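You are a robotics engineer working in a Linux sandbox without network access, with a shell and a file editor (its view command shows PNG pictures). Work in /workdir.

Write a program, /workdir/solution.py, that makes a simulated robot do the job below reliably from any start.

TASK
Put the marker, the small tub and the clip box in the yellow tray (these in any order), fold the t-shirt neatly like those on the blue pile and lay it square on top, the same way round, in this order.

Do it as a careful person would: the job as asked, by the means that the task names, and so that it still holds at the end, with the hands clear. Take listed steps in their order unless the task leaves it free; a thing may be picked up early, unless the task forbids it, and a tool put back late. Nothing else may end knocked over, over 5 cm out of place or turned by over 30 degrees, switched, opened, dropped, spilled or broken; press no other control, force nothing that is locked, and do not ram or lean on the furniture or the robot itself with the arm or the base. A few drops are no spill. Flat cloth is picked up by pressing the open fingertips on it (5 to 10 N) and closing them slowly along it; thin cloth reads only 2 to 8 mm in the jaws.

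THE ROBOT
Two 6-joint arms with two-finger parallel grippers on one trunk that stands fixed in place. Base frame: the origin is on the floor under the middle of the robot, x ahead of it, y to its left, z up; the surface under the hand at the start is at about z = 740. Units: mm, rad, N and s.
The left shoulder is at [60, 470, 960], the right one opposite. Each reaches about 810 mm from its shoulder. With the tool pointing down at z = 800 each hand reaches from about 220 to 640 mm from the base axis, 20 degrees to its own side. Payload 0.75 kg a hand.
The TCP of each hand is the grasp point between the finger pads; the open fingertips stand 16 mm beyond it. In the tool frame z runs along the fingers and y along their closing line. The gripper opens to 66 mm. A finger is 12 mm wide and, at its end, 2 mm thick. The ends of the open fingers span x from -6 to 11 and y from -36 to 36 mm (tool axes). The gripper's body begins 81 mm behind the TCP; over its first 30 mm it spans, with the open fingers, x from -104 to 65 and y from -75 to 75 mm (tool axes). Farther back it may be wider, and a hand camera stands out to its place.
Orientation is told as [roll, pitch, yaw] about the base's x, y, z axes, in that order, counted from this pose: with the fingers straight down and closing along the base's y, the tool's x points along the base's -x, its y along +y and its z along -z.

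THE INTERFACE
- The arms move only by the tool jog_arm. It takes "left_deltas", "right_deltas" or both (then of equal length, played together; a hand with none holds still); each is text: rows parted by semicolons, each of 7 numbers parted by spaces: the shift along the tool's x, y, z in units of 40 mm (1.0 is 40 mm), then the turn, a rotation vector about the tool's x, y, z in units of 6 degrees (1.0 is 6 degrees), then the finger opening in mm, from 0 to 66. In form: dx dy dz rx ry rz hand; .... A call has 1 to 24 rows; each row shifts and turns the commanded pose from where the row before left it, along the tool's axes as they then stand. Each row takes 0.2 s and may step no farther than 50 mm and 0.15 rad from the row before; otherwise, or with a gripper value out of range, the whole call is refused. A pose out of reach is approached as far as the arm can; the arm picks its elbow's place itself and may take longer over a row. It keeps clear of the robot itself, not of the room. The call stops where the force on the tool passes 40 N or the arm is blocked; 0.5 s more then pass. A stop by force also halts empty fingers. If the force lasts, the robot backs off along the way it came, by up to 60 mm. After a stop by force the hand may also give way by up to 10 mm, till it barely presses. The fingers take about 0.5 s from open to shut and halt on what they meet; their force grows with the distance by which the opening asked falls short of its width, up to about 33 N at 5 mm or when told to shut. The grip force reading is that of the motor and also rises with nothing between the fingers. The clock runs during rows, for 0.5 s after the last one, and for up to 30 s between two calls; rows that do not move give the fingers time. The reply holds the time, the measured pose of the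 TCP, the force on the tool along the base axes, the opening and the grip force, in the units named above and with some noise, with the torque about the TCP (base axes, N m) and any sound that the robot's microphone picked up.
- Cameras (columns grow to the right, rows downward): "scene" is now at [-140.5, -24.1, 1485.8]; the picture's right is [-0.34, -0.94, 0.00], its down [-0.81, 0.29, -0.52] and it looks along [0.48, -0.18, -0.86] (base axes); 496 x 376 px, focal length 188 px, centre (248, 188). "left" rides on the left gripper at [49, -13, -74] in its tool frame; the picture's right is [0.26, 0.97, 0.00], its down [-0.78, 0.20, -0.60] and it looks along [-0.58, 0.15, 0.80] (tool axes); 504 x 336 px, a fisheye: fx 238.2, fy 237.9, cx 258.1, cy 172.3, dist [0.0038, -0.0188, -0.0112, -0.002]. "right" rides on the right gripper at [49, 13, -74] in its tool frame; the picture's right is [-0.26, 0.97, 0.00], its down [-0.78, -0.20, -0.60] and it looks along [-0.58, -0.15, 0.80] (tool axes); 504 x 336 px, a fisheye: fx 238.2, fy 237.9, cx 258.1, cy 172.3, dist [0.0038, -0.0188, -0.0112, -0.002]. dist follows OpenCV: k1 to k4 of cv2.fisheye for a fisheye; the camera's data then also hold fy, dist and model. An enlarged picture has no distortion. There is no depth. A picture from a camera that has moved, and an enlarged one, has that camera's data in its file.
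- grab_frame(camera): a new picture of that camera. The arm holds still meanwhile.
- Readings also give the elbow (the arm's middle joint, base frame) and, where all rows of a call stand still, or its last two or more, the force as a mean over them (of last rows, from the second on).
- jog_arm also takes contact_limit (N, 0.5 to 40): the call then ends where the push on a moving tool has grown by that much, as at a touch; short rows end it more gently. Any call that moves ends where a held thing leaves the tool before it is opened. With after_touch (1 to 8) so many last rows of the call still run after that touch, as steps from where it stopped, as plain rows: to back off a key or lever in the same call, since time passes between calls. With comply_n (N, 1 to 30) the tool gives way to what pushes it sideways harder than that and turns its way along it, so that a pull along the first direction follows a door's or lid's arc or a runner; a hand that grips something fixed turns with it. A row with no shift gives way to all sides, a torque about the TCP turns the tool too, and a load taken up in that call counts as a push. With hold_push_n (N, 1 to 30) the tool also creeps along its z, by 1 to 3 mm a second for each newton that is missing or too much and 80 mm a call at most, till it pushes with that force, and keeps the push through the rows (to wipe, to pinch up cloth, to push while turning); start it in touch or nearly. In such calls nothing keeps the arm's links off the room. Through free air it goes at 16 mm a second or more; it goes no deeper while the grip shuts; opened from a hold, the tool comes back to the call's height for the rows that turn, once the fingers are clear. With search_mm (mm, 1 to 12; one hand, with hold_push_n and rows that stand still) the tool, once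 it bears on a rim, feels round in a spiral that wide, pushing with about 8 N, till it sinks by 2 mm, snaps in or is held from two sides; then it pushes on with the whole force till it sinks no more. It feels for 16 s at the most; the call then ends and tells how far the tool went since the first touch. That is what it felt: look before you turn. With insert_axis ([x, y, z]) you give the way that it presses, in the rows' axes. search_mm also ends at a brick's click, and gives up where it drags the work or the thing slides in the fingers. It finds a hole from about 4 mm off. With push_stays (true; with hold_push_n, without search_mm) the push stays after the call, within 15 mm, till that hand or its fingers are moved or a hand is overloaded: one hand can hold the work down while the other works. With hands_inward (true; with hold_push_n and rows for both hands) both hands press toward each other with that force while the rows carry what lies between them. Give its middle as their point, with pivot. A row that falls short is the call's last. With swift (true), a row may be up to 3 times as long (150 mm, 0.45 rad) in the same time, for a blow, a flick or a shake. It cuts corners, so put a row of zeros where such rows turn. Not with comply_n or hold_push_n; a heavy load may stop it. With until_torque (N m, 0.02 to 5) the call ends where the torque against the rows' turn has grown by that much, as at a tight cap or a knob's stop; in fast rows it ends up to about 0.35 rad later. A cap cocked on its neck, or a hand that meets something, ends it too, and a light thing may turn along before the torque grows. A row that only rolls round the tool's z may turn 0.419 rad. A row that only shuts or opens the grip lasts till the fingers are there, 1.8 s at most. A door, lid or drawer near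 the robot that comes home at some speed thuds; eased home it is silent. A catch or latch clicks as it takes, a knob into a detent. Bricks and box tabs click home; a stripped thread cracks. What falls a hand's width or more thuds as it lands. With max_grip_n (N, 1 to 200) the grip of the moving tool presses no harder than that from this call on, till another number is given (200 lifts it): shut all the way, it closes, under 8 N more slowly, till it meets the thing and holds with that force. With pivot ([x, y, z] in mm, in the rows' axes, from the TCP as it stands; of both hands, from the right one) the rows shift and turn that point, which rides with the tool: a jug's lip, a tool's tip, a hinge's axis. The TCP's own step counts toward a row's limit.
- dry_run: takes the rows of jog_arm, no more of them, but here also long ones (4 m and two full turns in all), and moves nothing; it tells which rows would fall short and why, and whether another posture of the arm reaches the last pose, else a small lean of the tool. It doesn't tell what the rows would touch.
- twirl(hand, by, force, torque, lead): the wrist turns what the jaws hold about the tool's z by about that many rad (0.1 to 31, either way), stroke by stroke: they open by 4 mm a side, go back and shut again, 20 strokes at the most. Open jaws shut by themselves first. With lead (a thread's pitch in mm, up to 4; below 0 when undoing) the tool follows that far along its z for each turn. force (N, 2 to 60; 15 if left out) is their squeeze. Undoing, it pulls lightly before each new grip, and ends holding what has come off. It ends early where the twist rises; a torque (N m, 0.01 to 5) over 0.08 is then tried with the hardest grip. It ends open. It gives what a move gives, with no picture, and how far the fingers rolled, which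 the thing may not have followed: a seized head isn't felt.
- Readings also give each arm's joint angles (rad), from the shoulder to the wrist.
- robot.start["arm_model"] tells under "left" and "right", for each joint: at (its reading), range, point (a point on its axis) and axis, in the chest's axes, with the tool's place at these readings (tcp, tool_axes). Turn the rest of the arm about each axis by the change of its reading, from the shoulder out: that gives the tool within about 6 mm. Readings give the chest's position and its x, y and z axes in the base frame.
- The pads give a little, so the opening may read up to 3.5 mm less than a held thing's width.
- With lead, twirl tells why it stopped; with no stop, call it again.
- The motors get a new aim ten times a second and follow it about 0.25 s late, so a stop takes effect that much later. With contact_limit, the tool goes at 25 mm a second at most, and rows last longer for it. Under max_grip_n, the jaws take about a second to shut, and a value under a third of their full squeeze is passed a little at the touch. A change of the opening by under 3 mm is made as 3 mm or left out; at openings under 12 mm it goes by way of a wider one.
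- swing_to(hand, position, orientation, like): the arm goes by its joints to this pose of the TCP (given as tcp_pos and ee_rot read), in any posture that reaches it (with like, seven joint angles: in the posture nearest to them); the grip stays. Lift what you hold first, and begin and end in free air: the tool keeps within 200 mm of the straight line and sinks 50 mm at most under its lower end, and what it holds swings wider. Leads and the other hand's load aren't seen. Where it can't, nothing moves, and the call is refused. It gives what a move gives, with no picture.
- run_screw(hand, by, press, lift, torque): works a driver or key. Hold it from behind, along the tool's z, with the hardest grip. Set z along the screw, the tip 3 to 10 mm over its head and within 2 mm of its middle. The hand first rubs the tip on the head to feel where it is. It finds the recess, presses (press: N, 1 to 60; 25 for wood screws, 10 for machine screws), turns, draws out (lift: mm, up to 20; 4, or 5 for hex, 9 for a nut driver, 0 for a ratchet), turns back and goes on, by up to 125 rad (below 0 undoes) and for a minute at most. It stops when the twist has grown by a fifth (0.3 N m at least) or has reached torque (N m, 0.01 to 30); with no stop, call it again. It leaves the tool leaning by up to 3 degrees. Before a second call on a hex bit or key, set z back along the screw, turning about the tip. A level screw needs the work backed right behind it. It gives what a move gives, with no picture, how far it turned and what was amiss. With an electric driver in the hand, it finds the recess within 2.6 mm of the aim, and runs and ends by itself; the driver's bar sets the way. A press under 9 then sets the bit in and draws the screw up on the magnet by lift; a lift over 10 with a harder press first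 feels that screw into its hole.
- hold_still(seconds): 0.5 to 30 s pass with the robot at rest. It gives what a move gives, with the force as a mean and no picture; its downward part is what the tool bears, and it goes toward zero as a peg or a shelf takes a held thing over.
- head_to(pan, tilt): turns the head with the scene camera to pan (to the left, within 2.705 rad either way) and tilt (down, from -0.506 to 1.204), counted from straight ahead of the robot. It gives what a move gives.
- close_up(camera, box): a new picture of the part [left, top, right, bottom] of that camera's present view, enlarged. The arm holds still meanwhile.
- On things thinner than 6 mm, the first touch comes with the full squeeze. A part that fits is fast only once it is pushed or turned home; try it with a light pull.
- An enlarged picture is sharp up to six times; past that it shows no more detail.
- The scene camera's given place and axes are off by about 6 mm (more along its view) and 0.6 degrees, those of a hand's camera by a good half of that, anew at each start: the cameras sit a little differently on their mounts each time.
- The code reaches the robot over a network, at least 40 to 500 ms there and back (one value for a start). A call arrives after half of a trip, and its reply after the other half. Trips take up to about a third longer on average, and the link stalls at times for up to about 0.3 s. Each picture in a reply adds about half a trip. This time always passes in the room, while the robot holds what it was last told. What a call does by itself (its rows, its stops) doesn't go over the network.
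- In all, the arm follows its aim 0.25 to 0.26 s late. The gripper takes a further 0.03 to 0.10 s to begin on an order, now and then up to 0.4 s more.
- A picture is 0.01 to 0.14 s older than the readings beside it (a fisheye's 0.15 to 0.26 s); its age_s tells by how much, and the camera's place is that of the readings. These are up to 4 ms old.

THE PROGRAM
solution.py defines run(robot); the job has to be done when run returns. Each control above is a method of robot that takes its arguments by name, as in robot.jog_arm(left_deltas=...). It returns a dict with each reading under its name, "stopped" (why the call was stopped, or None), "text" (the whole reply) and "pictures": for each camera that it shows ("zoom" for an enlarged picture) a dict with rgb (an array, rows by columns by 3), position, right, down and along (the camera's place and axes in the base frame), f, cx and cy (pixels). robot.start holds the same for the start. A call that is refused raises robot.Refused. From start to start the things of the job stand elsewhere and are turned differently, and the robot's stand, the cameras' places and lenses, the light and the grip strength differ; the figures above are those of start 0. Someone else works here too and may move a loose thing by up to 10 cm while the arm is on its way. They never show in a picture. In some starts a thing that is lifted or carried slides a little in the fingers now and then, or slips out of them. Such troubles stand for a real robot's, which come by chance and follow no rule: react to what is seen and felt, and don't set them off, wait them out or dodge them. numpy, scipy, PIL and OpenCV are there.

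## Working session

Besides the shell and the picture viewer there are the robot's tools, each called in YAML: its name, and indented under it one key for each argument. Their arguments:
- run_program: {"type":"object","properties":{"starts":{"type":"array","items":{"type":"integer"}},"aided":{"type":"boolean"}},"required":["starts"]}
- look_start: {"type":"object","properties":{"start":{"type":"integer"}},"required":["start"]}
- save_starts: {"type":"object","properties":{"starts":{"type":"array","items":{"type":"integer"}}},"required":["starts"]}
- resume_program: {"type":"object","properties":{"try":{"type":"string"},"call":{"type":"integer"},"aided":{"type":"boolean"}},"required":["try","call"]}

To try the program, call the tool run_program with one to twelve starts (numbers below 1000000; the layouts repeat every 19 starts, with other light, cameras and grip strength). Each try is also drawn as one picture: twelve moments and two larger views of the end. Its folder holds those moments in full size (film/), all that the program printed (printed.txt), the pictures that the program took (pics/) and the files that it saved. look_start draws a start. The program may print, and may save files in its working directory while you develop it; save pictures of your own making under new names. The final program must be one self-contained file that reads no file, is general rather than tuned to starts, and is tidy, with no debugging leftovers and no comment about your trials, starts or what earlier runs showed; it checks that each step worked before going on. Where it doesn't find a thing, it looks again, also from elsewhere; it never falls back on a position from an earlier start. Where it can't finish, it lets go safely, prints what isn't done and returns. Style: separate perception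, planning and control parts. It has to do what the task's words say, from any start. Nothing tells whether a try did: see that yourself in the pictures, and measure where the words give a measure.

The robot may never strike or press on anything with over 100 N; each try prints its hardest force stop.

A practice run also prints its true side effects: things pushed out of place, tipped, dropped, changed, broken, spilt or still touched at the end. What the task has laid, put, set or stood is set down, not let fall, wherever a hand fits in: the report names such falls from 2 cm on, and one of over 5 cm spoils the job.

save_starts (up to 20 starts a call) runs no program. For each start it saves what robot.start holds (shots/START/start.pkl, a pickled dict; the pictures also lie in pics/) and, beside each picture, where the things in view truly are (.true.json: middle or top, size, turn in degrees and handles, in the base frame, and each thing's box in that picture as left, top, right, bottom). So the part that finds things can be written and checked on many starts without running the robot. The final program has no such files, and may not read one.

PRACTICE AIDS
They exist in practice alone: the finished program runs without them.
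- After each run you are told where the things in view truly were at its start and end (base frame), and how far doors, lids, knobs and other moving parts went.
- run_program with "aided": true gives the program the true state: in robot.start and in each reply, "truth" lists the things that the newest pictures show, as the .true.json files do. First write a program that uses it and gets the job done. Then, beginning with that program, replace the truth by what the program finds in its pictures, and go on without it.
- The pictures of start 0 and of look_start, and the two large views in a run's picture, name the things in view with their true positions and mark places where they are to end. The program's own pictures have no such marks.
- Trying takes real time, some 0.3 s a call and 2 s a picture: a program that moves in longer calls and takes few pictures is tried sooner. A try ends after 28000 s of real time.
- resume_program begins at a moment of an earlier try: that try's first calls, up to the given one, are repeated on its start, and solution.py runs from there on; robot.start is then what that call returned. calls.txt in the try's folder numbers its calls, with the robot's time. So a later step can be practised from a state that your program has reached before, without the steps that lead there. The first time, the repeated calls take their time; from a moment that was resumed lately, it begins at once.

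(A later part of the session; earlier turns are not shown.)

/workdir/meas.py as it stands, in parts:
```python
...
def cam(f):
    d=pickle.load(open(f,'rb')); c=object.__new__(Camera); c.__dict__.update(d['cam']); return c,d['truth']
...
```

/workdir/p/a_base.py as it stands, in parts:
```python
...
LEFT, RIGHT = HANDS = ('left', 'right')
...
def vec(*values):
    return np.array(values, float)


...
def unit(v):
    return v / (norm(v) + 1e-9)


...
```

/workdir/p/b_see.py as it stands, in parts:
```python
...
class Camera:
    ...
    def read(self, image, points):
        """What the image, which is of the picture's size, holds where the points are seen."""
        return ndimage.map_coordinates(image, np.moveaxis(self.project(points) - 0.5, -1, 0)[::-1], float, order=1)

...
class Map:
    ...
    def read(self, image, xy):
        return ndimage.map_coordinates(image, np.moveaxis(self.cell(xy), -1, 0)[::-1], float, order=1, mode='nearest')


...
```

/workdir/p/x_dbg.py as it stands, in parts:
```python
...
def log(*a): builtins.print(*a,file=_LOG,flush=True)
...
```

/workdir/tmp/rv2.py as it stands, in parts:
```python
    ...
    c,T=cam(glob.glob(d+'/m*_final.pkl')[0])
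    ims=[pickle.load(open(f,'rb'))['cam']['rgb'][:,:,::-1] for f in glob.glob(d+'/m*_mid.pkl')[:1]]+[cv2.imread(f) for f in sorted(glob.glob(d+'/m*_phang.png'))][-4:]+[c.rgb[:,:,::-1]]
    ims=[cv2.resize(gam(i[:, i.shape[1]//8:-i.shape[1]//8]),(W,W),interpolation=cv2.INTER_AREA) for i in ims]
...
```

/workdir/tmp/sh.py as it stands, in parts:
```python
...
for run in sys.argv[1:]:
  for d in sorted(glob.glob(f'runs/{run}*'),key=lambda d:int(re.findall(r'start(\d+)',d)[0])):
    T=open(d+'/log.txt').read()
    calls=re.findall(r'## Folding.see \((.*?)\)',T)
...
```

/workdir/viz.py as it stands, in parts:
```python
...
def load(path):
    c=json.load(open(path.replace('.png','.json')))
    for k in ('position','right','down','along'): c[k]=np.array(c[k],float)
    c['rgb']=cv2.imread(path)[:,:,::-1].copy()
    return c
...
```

View /workdir/tmp/a.png

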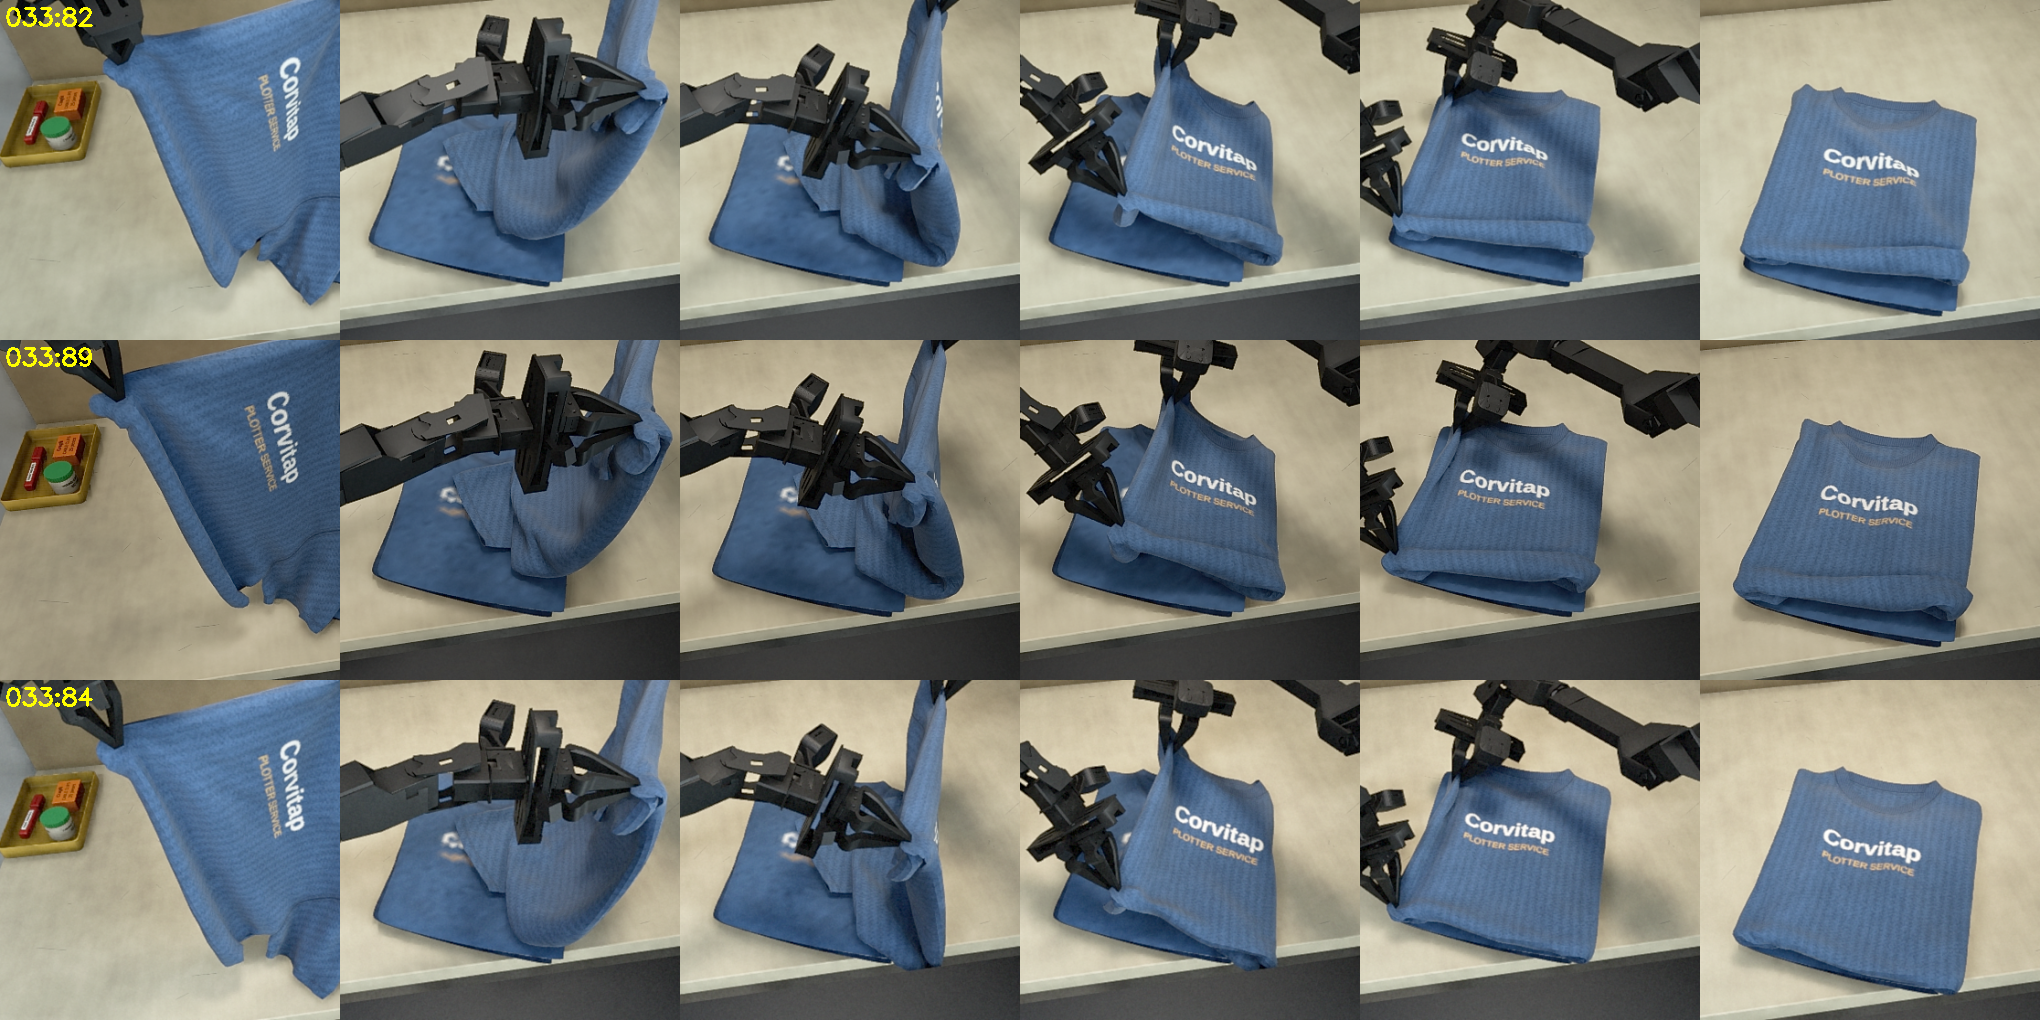

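```bash
cd /workdir && cat > tmp/hang.py <<'E'
import sys; sys.path.insert(0,'.')
from meas import *
ims=[];lab=[]
gam=lambda im:np.clip(255*(im/255.)**0.65,0,255).astype(np.uint8)
for run in sys.argv[1:]:
  for d in sorted(glob.glob(f'runs/{run}*'),key=lambda d:int(re.findall(r'start(\d+)',d)[0])):
    s=re.findall(r'start(\d+)',d)[0]
    f=glob.glob(d+'/m*_mid.pkl')
    if not f: continue
    o=pickle.load(open(f[0],'rb')); c,T=cam(f[0]); l,r=o['tips'][LEFT],o['tips'][RIGHT]
    out=unit((l-r)*(1,1,0))
    st=np.arange(70,-170,-0.8); dp=np.arange(-30,460,0.8)
    P=l+st[None,:,None]*out-dp[:,None,None]*vec(0,0,1)
    im=np.dstack([c.read(c.rgb[...,k],P) for k in range(3)]).astype(np.uint8)
    im=gam(im)[:,:,::-1].copy()
    L=open(d+'/log.txt').read()
    e=re.findall(r'EDGE (\S+) (\S+) (\S+)',L)[-1]; sk=re.findall(r'SKEW (\S+)',L)[-1]
    cv2.putText(im,f'{s} {e[1]}/{e[2]} s{sk}',(3,20),0,0.65,(0,255,255),2)
    ims.append(im)
n=6
while len(ims)%n: ims.append(np.zeros_like(ims[0]))
cv2.imwrite('tmp/a.png',np.vstack([np.hstack(ims[i:i+n]) for i in range(0,len(ims),n)]))
E
python3 tmp/hang.py 033; cp tmp/a.png tmp/c.png; python3 tmp/hang.py 031; for s in 82 89 84; do grep -A22 'Folding.pinch' runs/033_start$s/log.txt | tail -24 | cut -c1-260; done
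```

```text
--
## Folding.pinch ({left:H(569,93;-176;[24.  2.]), right:H(317,87;12;[21.  4.])}, {left:2.6, right:4.4}, {right:[18.   1.2]}) call 191 t 221.0 real 968
  #192 t=224.5 r=971 n=8 {'swift': True} L[566.  94. 844.] e[-3.  1. -6.] a[1. 1. 0.] F[-8.  8. -2.] w55.9 R[315.  76. 848.] e[ -1. -11.  -2.] a[-1.  1. -0.] F[-3. -8.  0.] w66.0 
  #193 t=225.6 r=972 n=2 {} L[567.  92. 768.] e[-2. -1.  0.] a[0. 1. 0.] F[ 2. -2.  1.] w55.9 R[315.  81. 770.] e[-2. -6.  2.] a[-1.  0. -0.] F[0. 2. 1.] w66.0 
  #194 t=226.4 r=975 n=1 {} R[316.  85. 764.] e[-0. -2. -4.] a[-1.  0.  0.] F[-3. -8.  2.] w66.0 
  #195 t=227.2 r=977 n=1 {} R[318.  89. 766.] e[ 1.  2. -2.] a[-0. -0.  0.] F[-3. -8.  1.] w66.0 
  #196 t=228.8 r=992 n=2 {} L[568.  93. 746.] e[-1. -0.  4.] a[0. 1. 0.] F[ 1. -2.  2.] w55.9 R[320.  95. 750.] e[3. 7. 8.] a[ 1. -1.  0.] F[-0. -1.  8.] w63.1 
  #197 t=230.0 r=1009 n=3 {'hold_push_n': 12, 'insert_axis': [-0.026176948293680453, 9.09435681297947e-18, 0.9996573244335618]} L[572.  91. 744.] e[ 2. -2.  2.] a[ 0.  0. -0.] F[-8.  8. 12.] w55.9 R[322.  97. 750.] e[5. 9. 8.] a[ 1. -1.  0.] F[-4. -8. 13.] w63
  #198 t=235.9 r=1090 n=2 {'max_grip_n': 200, 'hold_push_n': 12, 'insert_axis': [-0.026176948293680453, 9.09435681297947e-18, 0.9996573244335618]} L[578.  88. 743.] e[ 6. -3. -0.] a[-0. -1. -1.] F[-5.  2. 15.] w4.8 R[326. 101. 749.] e[ 5.  4. -0.] a[ 2. -1.  0
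  #199 t=237.3 r=1113 n=4 {} L[567.  98. 755.] e[-11.  11. -43.] a[ 2.  2. -0.] F[ 5. -5. -3.] w4.8 R[320.  87. 764.] e[ -6. -14. -41.] a[-2.  1.  0.] F[ 0. -0. -3.] w7.4 
=> pinch {left:H(569,93;-176;[24.  2.]), right:H(317,87;12;[21.  4.])}
  #203 t=246.7 r=1313 n=29 {} L[ 349.  142. 1174.] e[  8.  -8. -21.] a[ 3.  2. -0.] F[ 0.  0. -4.] w4.3 R[ 435.  -86. 1181.] e[  2.   4. -14.] a[-0.  1.  0.] F[-1. -1. -1.] w7.4 
  #204 t=247.9 r=1332 n=3 {} L[ 348.  142. 1175.] e[  8.  -8. -20.] a[ 3.  2. -0.] F[ 1.  0. -4.] w4.3 R[ 436.  -86. 1182.] e[  2.   4. -13.] a[-0.  1.  0.] F[-3. -1. -4.] w7.4 
SKEW -0.9 dz -6.7
  #206 t=251.7 r=1391 n=14 {} L[ 348.  -36. 1246.] e[ 3.  0. -2.] a[ 1. -0.  0.] F[ 2. -1.  2.] w4.1 R[ 583. -131. 1247.] e[ 1.  6. -2.] a[0. 1. 0.] F[-10.  -1.  -4.] w7.4 
  #207 t=252.9 r=1410 n=3 {} L[ 349.  -37. 1245.] e[ 4. -1. -4.] a[1. 0. 0.] F[-2.  3. -2.] w4.1 R[ 584. -130. 1246.] e[ 2.  6. -3.] a[0. 0. 1.] F[2. 2. 1.] w7.4 
  #208 t=256.4 r=1463 n=14 {} L[ 259. -288. 1106.] e[ 6. -1. -5.] a[2. 0. 0.] F[-2.  6.  1.] w4.1 R[ 488. -401. 1099.] e[  7.   6. -14.] a[2. 2. 0.] F[7. 1. 3.] w7.2 
  #210 t=258.4 r=1498 n=6 {} L[ 268. -249. 1004.] e[ 1. -2.  1.] a[1. 0. 0.] F[ 1. -2.  0.] w4.1 R[ 501. -348. 1008.] e[-3. -0.  4.] a[ 1. -0.  0.] F[0. 1. 2.] w7.2 
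  #212 t=261.0 r=1541 n=8 {} L[ 316. -111.  886.] e[-1.  1.  2.] a[0. 0. 0.] F[-0.  1.  1.] w3.8 R[ 549. -215.  883.] e[-6. -4. -2.] a[0. 1. 0.] F[-9. -3. -0.] w7.2 
  #214 t=263.0 r=1580 n=6 {} L[347. -25. 810.] e[-1.  0. -2.] a[1. 1. 0.] F[ 3. -4.  0.] w3.8 R[ 582. -129.  801.] e[-3. -1.  0.] a[1. 0. 1.] F[-0.  0.  2.] w7.4 
  #216 t=264.5 r=1608 n=2 {} L[348. -25. 809.] e[-1.  1. -2.] a[1. 1. 0.] F[-2.  2. -0.] w21.8 R[ 582. -129.  798.] e[-3. -0. -2.] a[1. 0. 0.] F[-9. -4.  1.] w21.6 
  #217 t=266.1 r=1634 n=5 {} L[380.  15. 916.] e[ -1.   2. -27.] a[3. 2. 0.] F[-1.  0. -2.] w21.8 R[ 592. -133.  914.] e[ -1.  -6. -28.] a[-0.  2.  0.] F[11.  4.  0.] w21.6 
  #222 t=269.3 r=1645 n=9 {'swift': True} L[339. 477. 973.] e[-1. -3. -7.] a[-0.  2. -0.] F[5. 0. 2.] w21.8 R[ 346. -478.  971.] e[ 6.  2. -9.] a[1. 1. 1.] F[3. 1. 1.] w21.6 
LAID F(647,-253;-17.4) print in pile frame [ 17.  -26.3] 2.9
--
## Folding.pinch ({left:H(553,93;-179;[17.  0.]), right:H(304,101;9;[18.  3.])}, {left:2.6, right:4.4}, {right:[18.   0.3]}) call 201 t 231.7 real 1017
  #202 t=235.0 r=1021 n=8 {'swift': True} L[552.  98. 847.] e[-0.  5. -3.] a[0. 1. 1.] F[-6.  6. -0.] w55.6 R[301.  95. 850.] e[-3. -6.  0.] a[-2.  0. -0.] F[-2. -9. -0.] w65.9 
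  #203 t=236.0 r=1022 n=2 {} L[552.  93. 771.] e[-1.  1.  3.] a[1. 1. 0.] F[ 2. -0.  2.] w55.6 R[301.  96. 771.] e[-3. -5.  3.] a[-1.  0. -0.] F[1. 1. 1.] w65.9 
  #204 t=236.8 r=1026 n=1 {} L[552.  92. 764.] e[-1. -0. -4.] a[-0.  0.  0.] F[ 2. -3.  1.] w55.6 R[302. 100. 761.] e[-2. -1. -7.] a[-1.  0.  0.] F[ -2. -11.   1.] w65.9 
  #205 t=237.8 r=1032 n=1 {} L[553.  93. 763.] e[-0.  0. -5.] a[ 0. -0. -0.] F[ 1. -0.  0.] w55.6 R[304.  99. 758.] e[  0.  -2. -10.] a[-1.  0. -0.] F[-0.  1. -0.] w65.9 
  #206 t=239.4 r=1045 n=2 {} L[553.  93. 746.] e[ 0. -0.  4.] a[ 0. -0. -0.] F[-2.  2.  3.] w55.6 R[306. 103. 746.] e[2. 2. 4.] a[ 0. -0. -0.] F[-3. -9.  4.] w62.2 
  #207 t=240.6 r=1059 n=3 {'hold_push_n': 12, 'insert_axis': [0.010908091488467634, -3.4554294843571432e-18, 0.9999405044762755]} L[558.  90. 744.] e[ 5. -3.  2.] a[-0. -1. -0.] F[-8.  7. 11.] w55.7 R[308. 107. 746.] e[4. 6. 4.] a[ 1. -1.  0.] F[-4. -8. 10.] w
  #208 t=243.0 r=1091 n=2 {'max_grip_n': 200, 'hold_push_n': 12, 'insert_axis': [0.010908091488467634, -3.4554294843571432e-18, 0.9999405044762755]} L[563.  88. 744.] e[ 5. -1. -0.] a[-1. -2. -0.] F[-8.  4. 14.] w7.0 R[314. 110. 746.] e[ 6.  3. -0.] a[ 2. -1. 
  #209 t=244.4 r=1111 n=4 {} L[552.  97. 761.] e[-11.   9. -38.] a[ 2.  1. -0.] F[ 4. -4. -2.] w6.7 R[310. 100. 761.] e[ -4. -10. -40.] a[-2.  1.  0.] F[ 2.  7. -4.] w6.2 
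=> pinch {left:H(553,93;-179;[17.  0.]), right:H(304,101;9;[18.  3.])}
  #213 t=253.6 r=1224 n=29 {} L[ 353.  146. 1182.] e[  6.  -5. -13.] a[ 1.  1. -1.] F[ 0. -1. -2.] w6.4 R[ 426.  -87. 1190.] e[-0.  4. -5.] a[ 0.  1. -0.] F[-6. -4. -6.] w6.2 
  #214 t=254.8 r=1237 n=3 {} L[ 353.  146. 1183.] e[  5.  -5. -12.] a[ 1.  1. -1.] F[ 0.  0. -2.] w6.4 R[ 426.  -87. 1191.] e[-0.  4. -4.] a[ 0.  1. -0.] F[-5. -4. -5.] w6.2 
SKEW 10.7 dz -8.5
  #216 t=258.5 r=1295 n=13 {} L[ 358.  -34. 1250.] e[ 5. -0. -5.] a[ 1. -0. -0.] F[-6.  5. -5.] w6.2 R[ 585. -136. 1243.] e[ 1.  2. -1.] a[1. 1. 0.] F[-0.  0.  2.] w6.0 
  #217 t=259.7 r=1306 n=3 {} L[ 358.  -35. 1250.] e[ 5. -1. -4.] a[ 1. -0.  0.] F[-1.  2. -2.] w6.2 R[ 585. -135. 1243.] e[ 1.  2. -1.] a[1. 1. 0.] F[-0.  1.  2.] w6.0 
  #218 t=263.1 r=1358 n=14 {} L[ 261. -288. 1104.] e[ 6. -0. -9.] a[ 1. -1. -0.] F[-2.  5.  1.] w6.2 R[ 483. -405. 1087.] e[  5.   4. -17.] a[2. 2. 0.] F[7. 1. 3.] w5.9 
  #220 t=265.2 r=1393 n=6 {} L[ 272. -243. 1008.] e[ 1. -0. -1.] a[ 0. -0.  0.] F[ 0. -1.  1.] w6.2 R[ 499. -349. 1000.] e[-4. -0.  1.] a[1. 0. 0.] F[0. 0. 2.] w5.7 
  #222 t=268.1 r=1447 n=8 {} L[ 324. -106.  884.] e[-1. -0. -3.] a[ 0. -0.  0.] F[-6.  7. -0.] w5.5 R[ 550. -217.  876.] e[-3. -1. -5.] a[ 1.  1. -0.] F[-6. -2.  0.] w5.7 
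  #224 t=270.1 r=1491 n=6 {} L[354. -16. 796.] e[ -4.   5. -16.] a[ 1.  1. -0.] F[ 8. -8. -1.] w5.5 R[ 580. -137.  797.] e[-5. -3. -3.] a[0. 2. 0.] F[-13.  -4.   1.] w5.9 
  #226 t=276.5 r=1587 n=2 {} L[354. -16. 796.] e[ -4.   5. -15.] a[ 1.  1. -0.] F[-1.  2. -1.] w22.4 R[ 583. -136.  797.] e[-3. -3. -3.] a[0. 1. 0.] F[-4. -1.  2.] w21.8 
  #227 t=278.1 r=1611 n=5 {} L[384.  21. 918.] e[ -3.   1. -27.] a[ 2.  2. -0.] F[ 0. -1. -3.] w22.4 R[ 592. -136.  909.] e[ -3.  -2. -32.] a[-0.  3.  0.] F[ 4.  1. -1.] w21.8 
  #232 t=280.9 r=1623 n=8 {'swift': True} L[346. 475. 969.] e[  6.  -5. -11.] a[-0.  2. -0.] F[3. 0. 1.] w22.4 R[ 345. -475.  976.] e[ 5.  5. -4.] a[-0.  1.  1.] F[ 5. -1.  0.] w21.8 
LAID F(630,-261;-20.5) print in pile frame [  5.2 -12.8] 0.7
--
## Folding.pinch ({left:H(556,88;-180;[19.  0.]), right:H(311,98;8;[18.  3.])}, {left:2.6, right:4.4}, {right:[18.   0.1]}) call 208 t 305.2 real 1058
  #209 t=310.3 r=1061 n=8 {'swift': True} L[552.  89. 845.] e[-4.  1. -5.] a[0. 1. 0.] F[-8.  7. -0.] w56.0 R[309.  95. 839.] e[ -3.  -3. -11.] a[-1.  1. -0.] F[ -4. -12.  -1.] w64.0 
  #210 t=311.7 r=1063 n=2 {} L[553.  87. 771.] e[-3. -1.  3.] a[1. 1. 0.] F[ 2. -0.  2.] w56.0 R[310.  97. 767.] e[-2. -2. -1.] a[-1.  0. -0.] F[1. 3. 2.] w64.0 
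  #211 t=313.0 r=1066 n=1 {} L[555.  88. 763.] e[-1. -0. -5.] a[ 0.  0. -0.] F[ 2. -3.  1.] w56.0 
  #212 t=314.2 r=1071 n=1 {} L[555.  89. 764.] e[-2.  1. -4.] a[0. 0. 0.] F[-7.  7.  2.] w56.0 R[309.  97. 763.] e[-3. -1. -5.] a[-1.  0.  0.] F[ 2.  4. -0.] w64.0 
  #213 t=315.5 r=1085 n=2 {} L[557.  89. 746.] e[1. 1. 4.] a[-0. -0.  0.] F[-0.  0.  2.] w56.0 R[310.  98. 746.] e[-2. -1.  4.] a[-0.  0.  1.] F[ -4. -10.   7.] w64.0 
  #214 t=317.1 r=1105 n=3 {'hold_push_n': 12, 'insert_axis': [-0.008726535493772905, -3.1227366311278114e-18, 0.9999619225369452]} L[562.  86. 743.] e[ 6. -2.  1.] a[-0. -1.  0.] F[-8.  6. 11.] w56.0 R[311. 100. 746.] e[-0.  2.  4.] a[ 0. -0.  1.] F[ -5. -11. 
  #215 t=319.9 r=1145 n=2 {'max_grip_n': 200, 'hold_push_n': 12, 'insert_axis': [-0.008726535493772905, -3.1227366311278114e-18, 0.9999619225369452]} L[570.  85. 743.] e[ 8. -2. -0.] a[-1. -2. -0.] F[-10.   8.  14.] w4.5 R[319. 104. 745.] e[ 7.  4. -1.] a[ 1. 
  #216 t=321.6 r=1170 n=4 {} L[559.  94. 760.] e[-11.   9. -38.] a[ 1.  1. -0.] F[ 4. -4. -3.] w4.5 R[314.  92. 762.] e[ -5. -11. -39.] a[-2.  1.  0.] F[ 4. 12. -3.] w6.7 
=> pinch {left:H(556,88;-180;[19.  0.]), right:H(311,98;8;[18.  3.])}
  #220 t=331.9 r=1338 n=29 {} L[ 354.  143. 1185.] e[  4.  -6. -10.] a[ 1. -0. -0.] F[ 4. -5.  3.] w3.8 R[ 424.  -87. 1190.] e[-1.  2. -5.] a[-0.  1. -0.] F[-7. -6. -7.] w6.4 
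  #221 t=333.4 r=1351 n=3 {} L[ 353.  143. 1185.] e[  4.  -7. -10.] a[ 1.  0. -1.] F[ 3. -4.  2.] w3.8 R[ 424.  -87. 1190.] e[-1.  2. -5.] a[-0.  1. -0.] F[-6. -4. -6.] w6.4 
SKEW 3.0 dz -5.7
  #223 t=337.9 r=1406 n=13 {} L[ 344.  -25. 1238.] e[  7.  -1. -12.] a[ 1. -0.  0.] F[ 5. -4.  3.] w3.5 R[ 566. -123. 1242.] e[ 1.  4. -5.] a[-0.  2.  0.] F[-8. -3. -5.] w6.4 
  #224 t=339.4 r=1421 n=3 {} L[ 345.  -26. 1237.] e[  8.  -2. -13.] a[ 1. -0.  1.] F[ 4. -3.  3.] w3.5 R[ 566. -124. 1243.] e[ 1.  3. -5.] a[-0.  1.  0.] F[-7. -2. -4.] w6.4 
  #225 t=343.2 r=1484 n=14 {} L[ 245. -278. 1097.] e[ 8.  1. -9.] a[ 1. -1.  0.] F[-1.  7.  0.] w3.5 R[ 461. -396. 1091.] e[  6.   5. -13.] a[1. 2. 1.] F[8. 2. 3.] w6.4 
  #227 t=346.0 r=1537 n=6 {} L[ 257. -231. 1004.] e[ 2.  1. -2.] a[ 0. -1.  1.] F[-1.  5.  1.] w3.2 R[ 480. -337. 1004.] e[-1. -1.  1.] a[1. 1. 0.] F[-1.  0.  2.] w6.4 
  #229 t=349.2 r=1606 n=8 {} L[306. -93. 861.] e[ -2.   4. -24.] a[1. 1. 0.] F[  7. -10.  -2.] w3.2 R[ 531. -203.  881.] e[-4. -0. -2.] a[0. 1. 0.] F[-14.  -4.  -2.] w6.4 
  #231 t=351.9 r=1659 n=6 {} L[337.  -7. 794.] e[ -5.   5. -18.] a[1. 0. 1.] F[ 8. -6. -2.] w3.2 R[ 562. -123.  800.] e[-5. -3. -1.] a[-0.  1.  0.] F[-12.  -6.   2.] w6.4 
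  #233 t=359.4 r=1796 n=2 {} L[337.  -6. 796.] e[ -5.   6. -16.] a[1. 1. 0.] F[-2.  1.  0.] w22.4 R[ 562. -121.  800.] e[-5. -1. -0.] a[-0.  1.  0.] F[0. 1. 0.] w22.4 
  #234 t=361.4 r=1827 n=5 {} L[370.  25. 923.] e[ -3.   2. -23.] a[2. 1. 0.] F[-2.  1. -2.] w22.4 R[ 579. -124.  909.] e[ -1.  -2. -31.] a[-1.  3.  0.] F[-2. -0. -3.] w22.4 
  #239 t=366.5 r=1836 n=9 {'swift': True} L[339. 479. 971.] e[-1. -1. -9.] a[-0.  2. -0.] F[4. 0. 2.] w22.4 R[ 341. -476.  974.] e[ 1.  4. -6.] a[0. 2. 1.] F[ 5. -1.  2.] w22.4 
LAID F(623,-266;-22.1) print in pile frame [ -3.4 -16.4] -0.5Traceback (most recent call last):
  File "/workdir/tmp/hang.py", line 17, in <module>
    e=re.findall(r'EDGE (\S+) (\S+) (\S+)',L)[-1]; sk=re.findall(r'SKEW (\S+)',L)[-1]
      ~~~~~~~~~~~~~~~~~~~~~~~~~~~~~~~~~~~~~~~^^^^
IndexError: list index out of range
```

View /workdir/tmp/c.png

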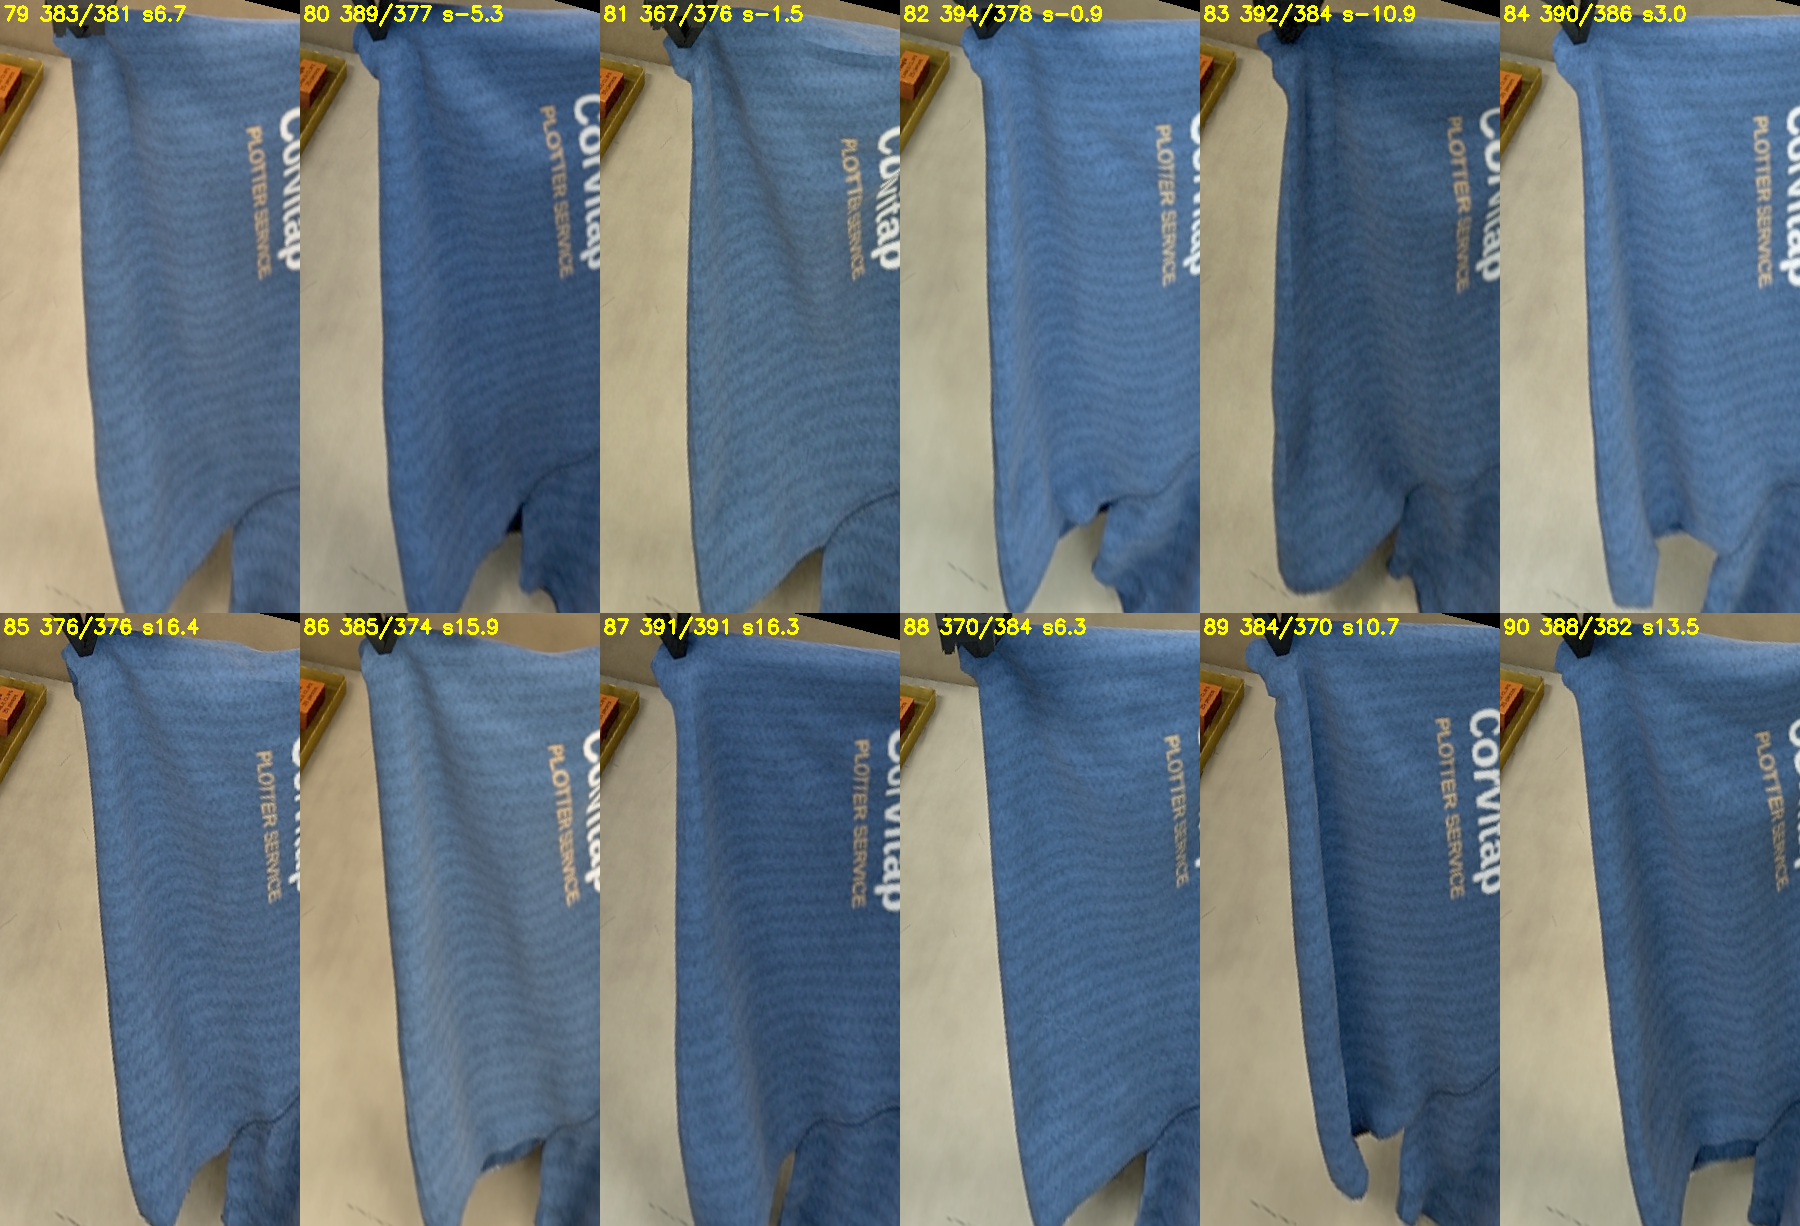

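View /workdir/tmp/a.png

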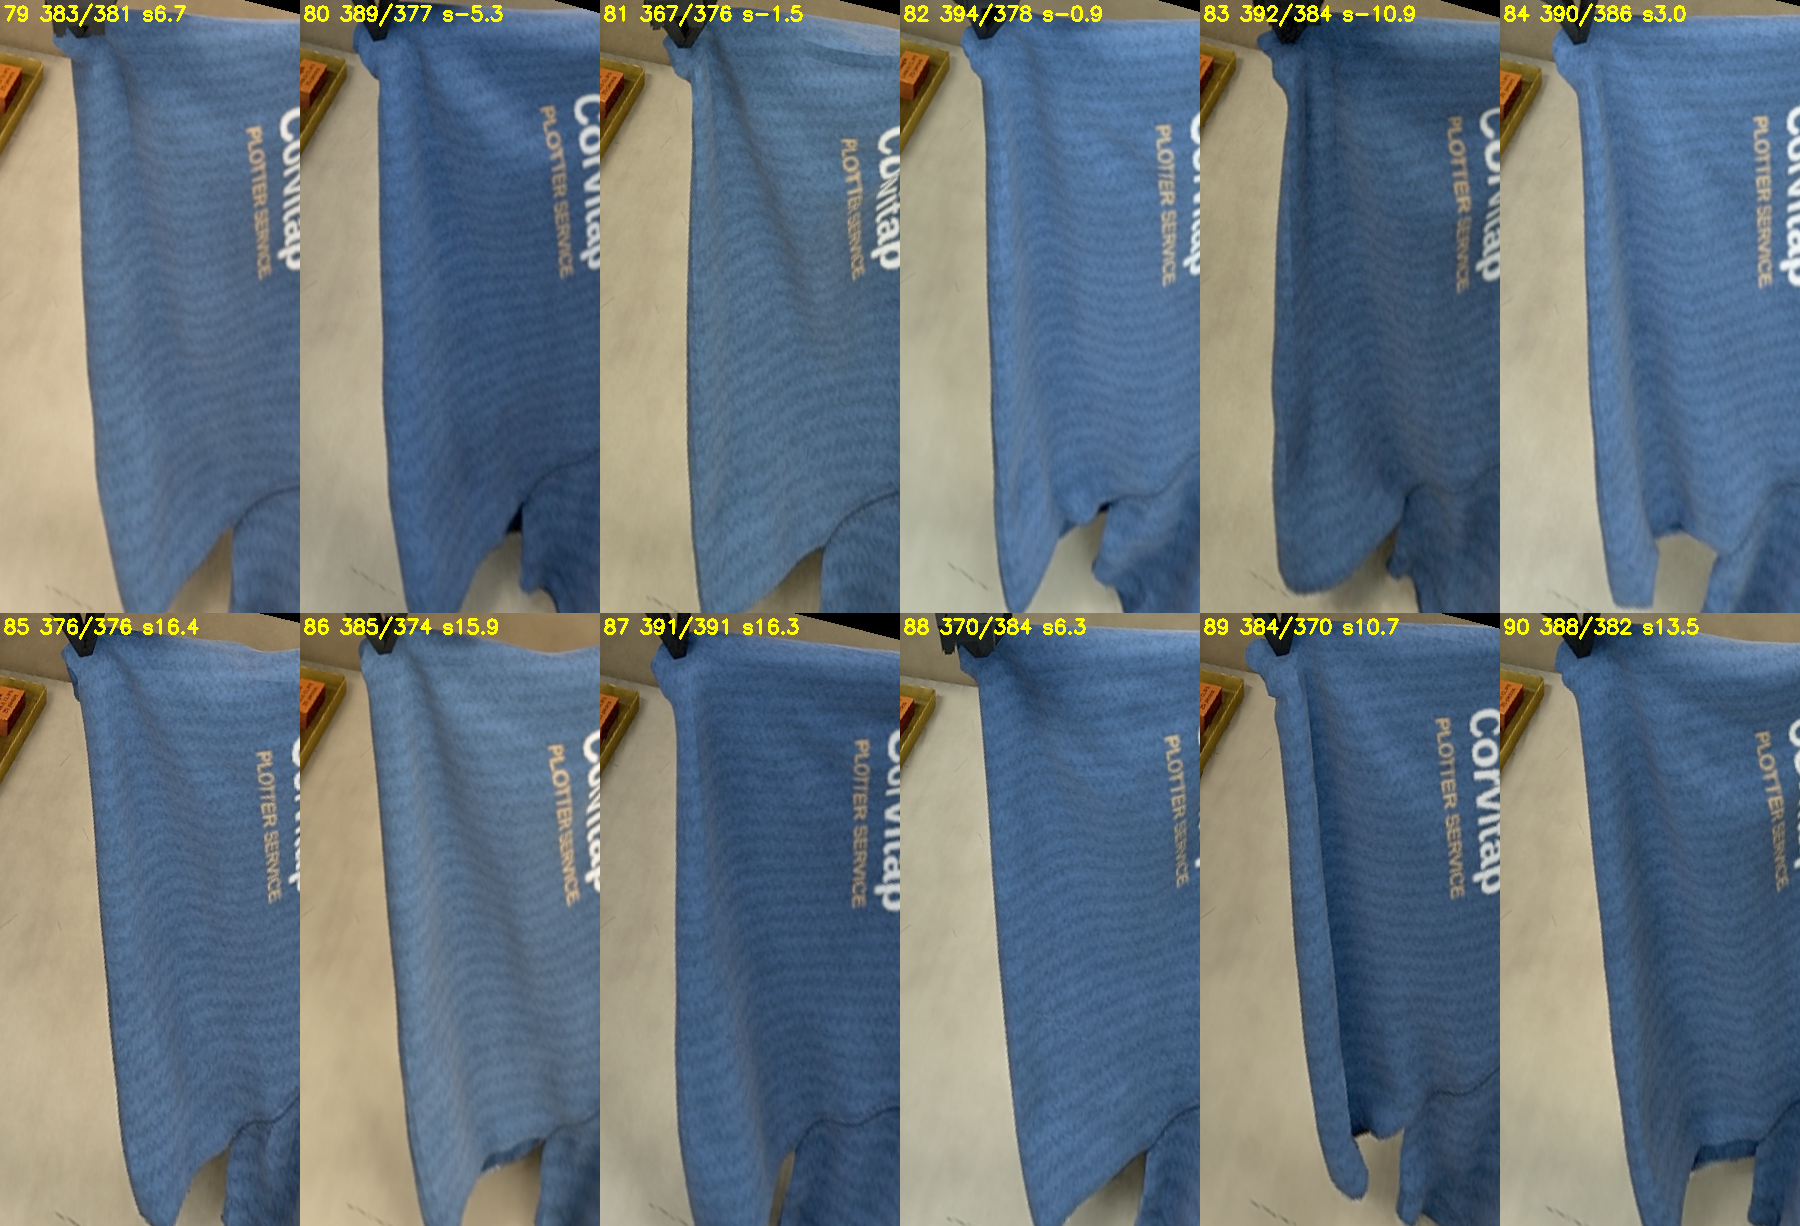

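```bash
cd /workdir && sed -i "s/e=re.findall(r'EDGE (\\\\S+) (\\\\S+) (\\\\S+)',L)\[-1\]/e=(re.findall(r'EDGE (\\\\S+) (\\\\S+) (\\\\S+)',L) or [('','','')])[-1]/" tmp/hang.py && grep -n "EDGE" tmp/hang.py; grep -n "FOLD_MARGIN" old/p0*/c2_shirt.py | grep ' = '; ls runs | sed 's/_start.*//' | uniq -c | tail -12; python3 tmp/hang.py 031
```

```text
17:    e=(re.findall(r'EDGE (\S+) (\S+) (\S+)',L) or [('','','')])[-1]; sk=re.findall(r'SKEW (\S+)',L)[-1]
old/p020/c2_shirt.py:13:HEM_MARGIN, FOLD_MARGIN = 25.0, 32.0
old/p020/c2_shirt.py:50:    places = {RIGHT: vec(SIDE_LINE, np.clip(hem + HEM_MARGIN, 80, 150)), LEFT: vec(SIDE_LINE, fold - FOLD_MARGIN)}
old/p021/c2_shirt.py:14:HEM_MARGIN, FOLD_MARGIN = 25.0, 32.0
old/p021/c2_shirt.py:61:    levels = {RIGHT: np.clip(hem + HEM_MARGIN, 80, 150), LEFT: fold - FOLD_MARGIN}
old/p023/c2_shirt.py:13:HEM_MARGIN, FOLD_MARGIN = 25.0, 32.0
old/p024/c2_shirt.py:14:HEM_MARGIN, FOLD_MARGIN = 30.0, 32.0
old/p024/c2_shirt.py:89:    left = level_hold(LEFT, shirt.place((SIDE_LINES[LEFT], fold - FOLD_MARGIN)), shirt.angle - 360)
old/p025/c2_shirt.py:15:HEM_MARGIN, FOLD_MARGIN = 32.0, 32.0
old/p025/c2_shirt.py:89:    places = {hand: shirt.place([(SIDE_LINES[hand], v)]) for hand, v in ((LEFT, fold - FOLD_MARGIN), (RIGHT, level))}
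old/p026/c2_shirt.py:14:HEM_MARGIN, FOLD_MARGIN = 32.0, 32.0
old/p026/c2_shirt.py:88:    places = {hand: shirt.place([(SIDE_LINES[hand], v)]) for hand, v in ((LEFT, fold - FOLD_MARGIN), (RIGHT, level))}
old/p027/c2_shirt.py:14:HEM_MARGIN, FOLD_MARGIN = 32.0, 30.0
old/p027/c2_shirt.py:89:    places = {hand: shirt.place([(SIDE_LINES[hand], v)]) for hand, v in ((LEFT, length - FOLD_MARGIN), (RIGHT, level))}
old/p031/c2_shirt.py:14:HEM_MARGIN, FOLD_MARGIN = 32.0, 30.0
old/p031/c2_shirt.py:90:    places = {hand: shirt.place([(SIDE_LINES[hand], v)]) for hand, v in ((LEFT, length - FOLD_MARGIN), (RIGHT, level))}
old/p033/c2_shirt.py:14:HEM_MARGIN, FOLD_MARGIN = 20.0, 28.0
old/p033/c2_shirt.py:98:    places = {hand: shirt.place([(SIDE_LINES[hand], v)]) for hand, v in ((LEFT, length - FOLD_MARGIN), (RIGHT, level))}
      1 022
     12 023
     12 024
     12 025
     12 026
     12 027
      1 028
      1 029
      1 030
     12 031
      1 032
     12 033
```

View /workdir/tmp/a.png

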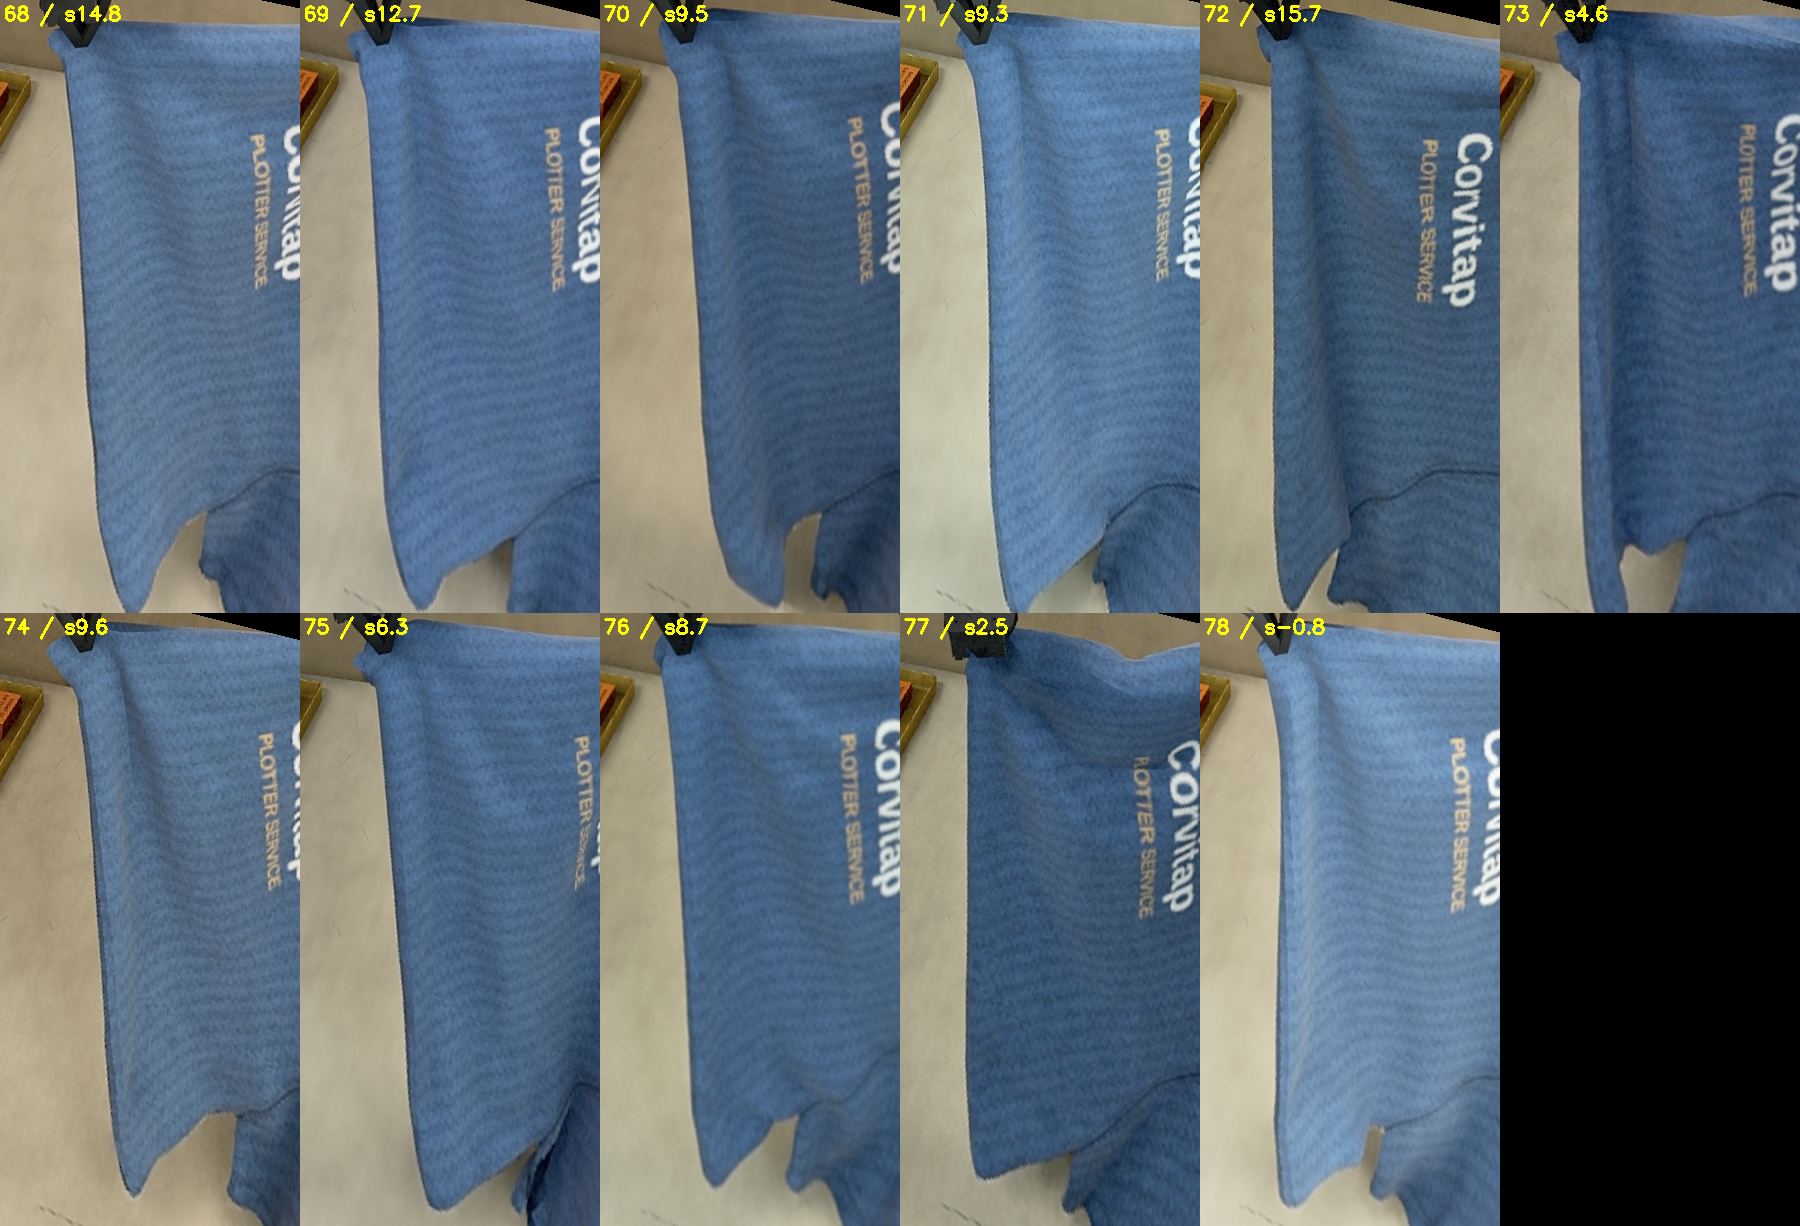

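```bash
cd /workdir && for s in 82 89; do grep -n -E "^##|^=>" runs/033_start$s/log.txt | sed -n '/unpleat/,/pinch/p' | cut -c1-170 | tail -12; done; tail -5 runs/033_start89/calls.txt; sed -n 195,203p runs/033_start89/calls.txt | cut -c1-150
```

```text
170:## Pile.find ([ 591.6 -758.6]) call 175 t 201.1 real 917
172:=> find F(592,-759;12.5)
174:## Body.drag ({right:H(525,-665;20;[0. 0.])}, {right:H(434,-73;-14;[0. 0.])}, 39.0, 12) call 177 t 203.4 real 921
183:=> drag None
184:## Pile.find ([ 438. -188.]) call 187 t 219.4 real 964
186:=> find F(442,-196;-20.3)
188:## Folding.lay_on_pile () call 189 t 221.0 real 966
189:## Folding.see_folded () call 189 t 221.0 real 966
190:## Folding.see (8, 180) call 189 t 221.0 real 966
191:=> see (<<run_path>.Cloth object at 0x7fc0bb7e6520>, F(210,211;183.9))
193:=> see_folded (<<run_path>.Cloth object at 0x7fc0bb7e6520>, F(210,211;183.9))
195:## Folding.pinch ({left:H(569,93;-176;[24.  2.]), right:H(317,87;12;[21.  4.])}, {left:2.6, right:4.4}, {right:[18.   1.2]}) call 191 t 221.0 real 968
188:## Pile.find ([ 499.  -738.3]) call 187 t 214.4 real 964
190:=> find F(499,-738;14.4)
192:## Body.drag ({right:H(429,-647;20;[0. 0.])}, {right:H(434,-73;-15;[0. 0.])}, 39.0, 12) call 189 t 216.4 real 967
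199:=> drag None
200:## Pile.find ([ 438. -188.]) call 197 t 230.0 real 1013
202:=> find F(443,-194;-21.2)
204:## Folding.lay_on_pile () call 199 t 231.7 real 1016
205:## Folding.see_folded () call 199 t 231.7 real 1016
206:## Folding.see (8, 180) call 199 t 231.7 real 1016
207:=> see (<<run_path>.Cloth object at 0x7f36d9de6520>, F(208,230;180.9))
209:=> see_folded (<<run_path>.Cloth object at 0x7f36d9de6520>, F(208,230;180.9))
211:## Folding.pinch ({left:H(553,93;-179;[17.  0.]), right:H(304,101;9;[18.  3.])}, {left:2.6, right:4.4}, {right:[18.   0.3]}) call 201 t 231.7 real 1017
283 345.0 s jog_arm
284 346.4 s jog_arm
285 346.5 s close_up
286 346.8 s close_up
287 347.1 s close_up
195 228.0 s jog_arm
196 229.2 s jog_arm
197 230.0 s swing_to
198 231.7 s jog_arm
199 231.8 s close_up
200 232.1 s close_up
201 232.2 s close_up
202 235.0 s jog_arm
203 236.0 s jog_arm
```

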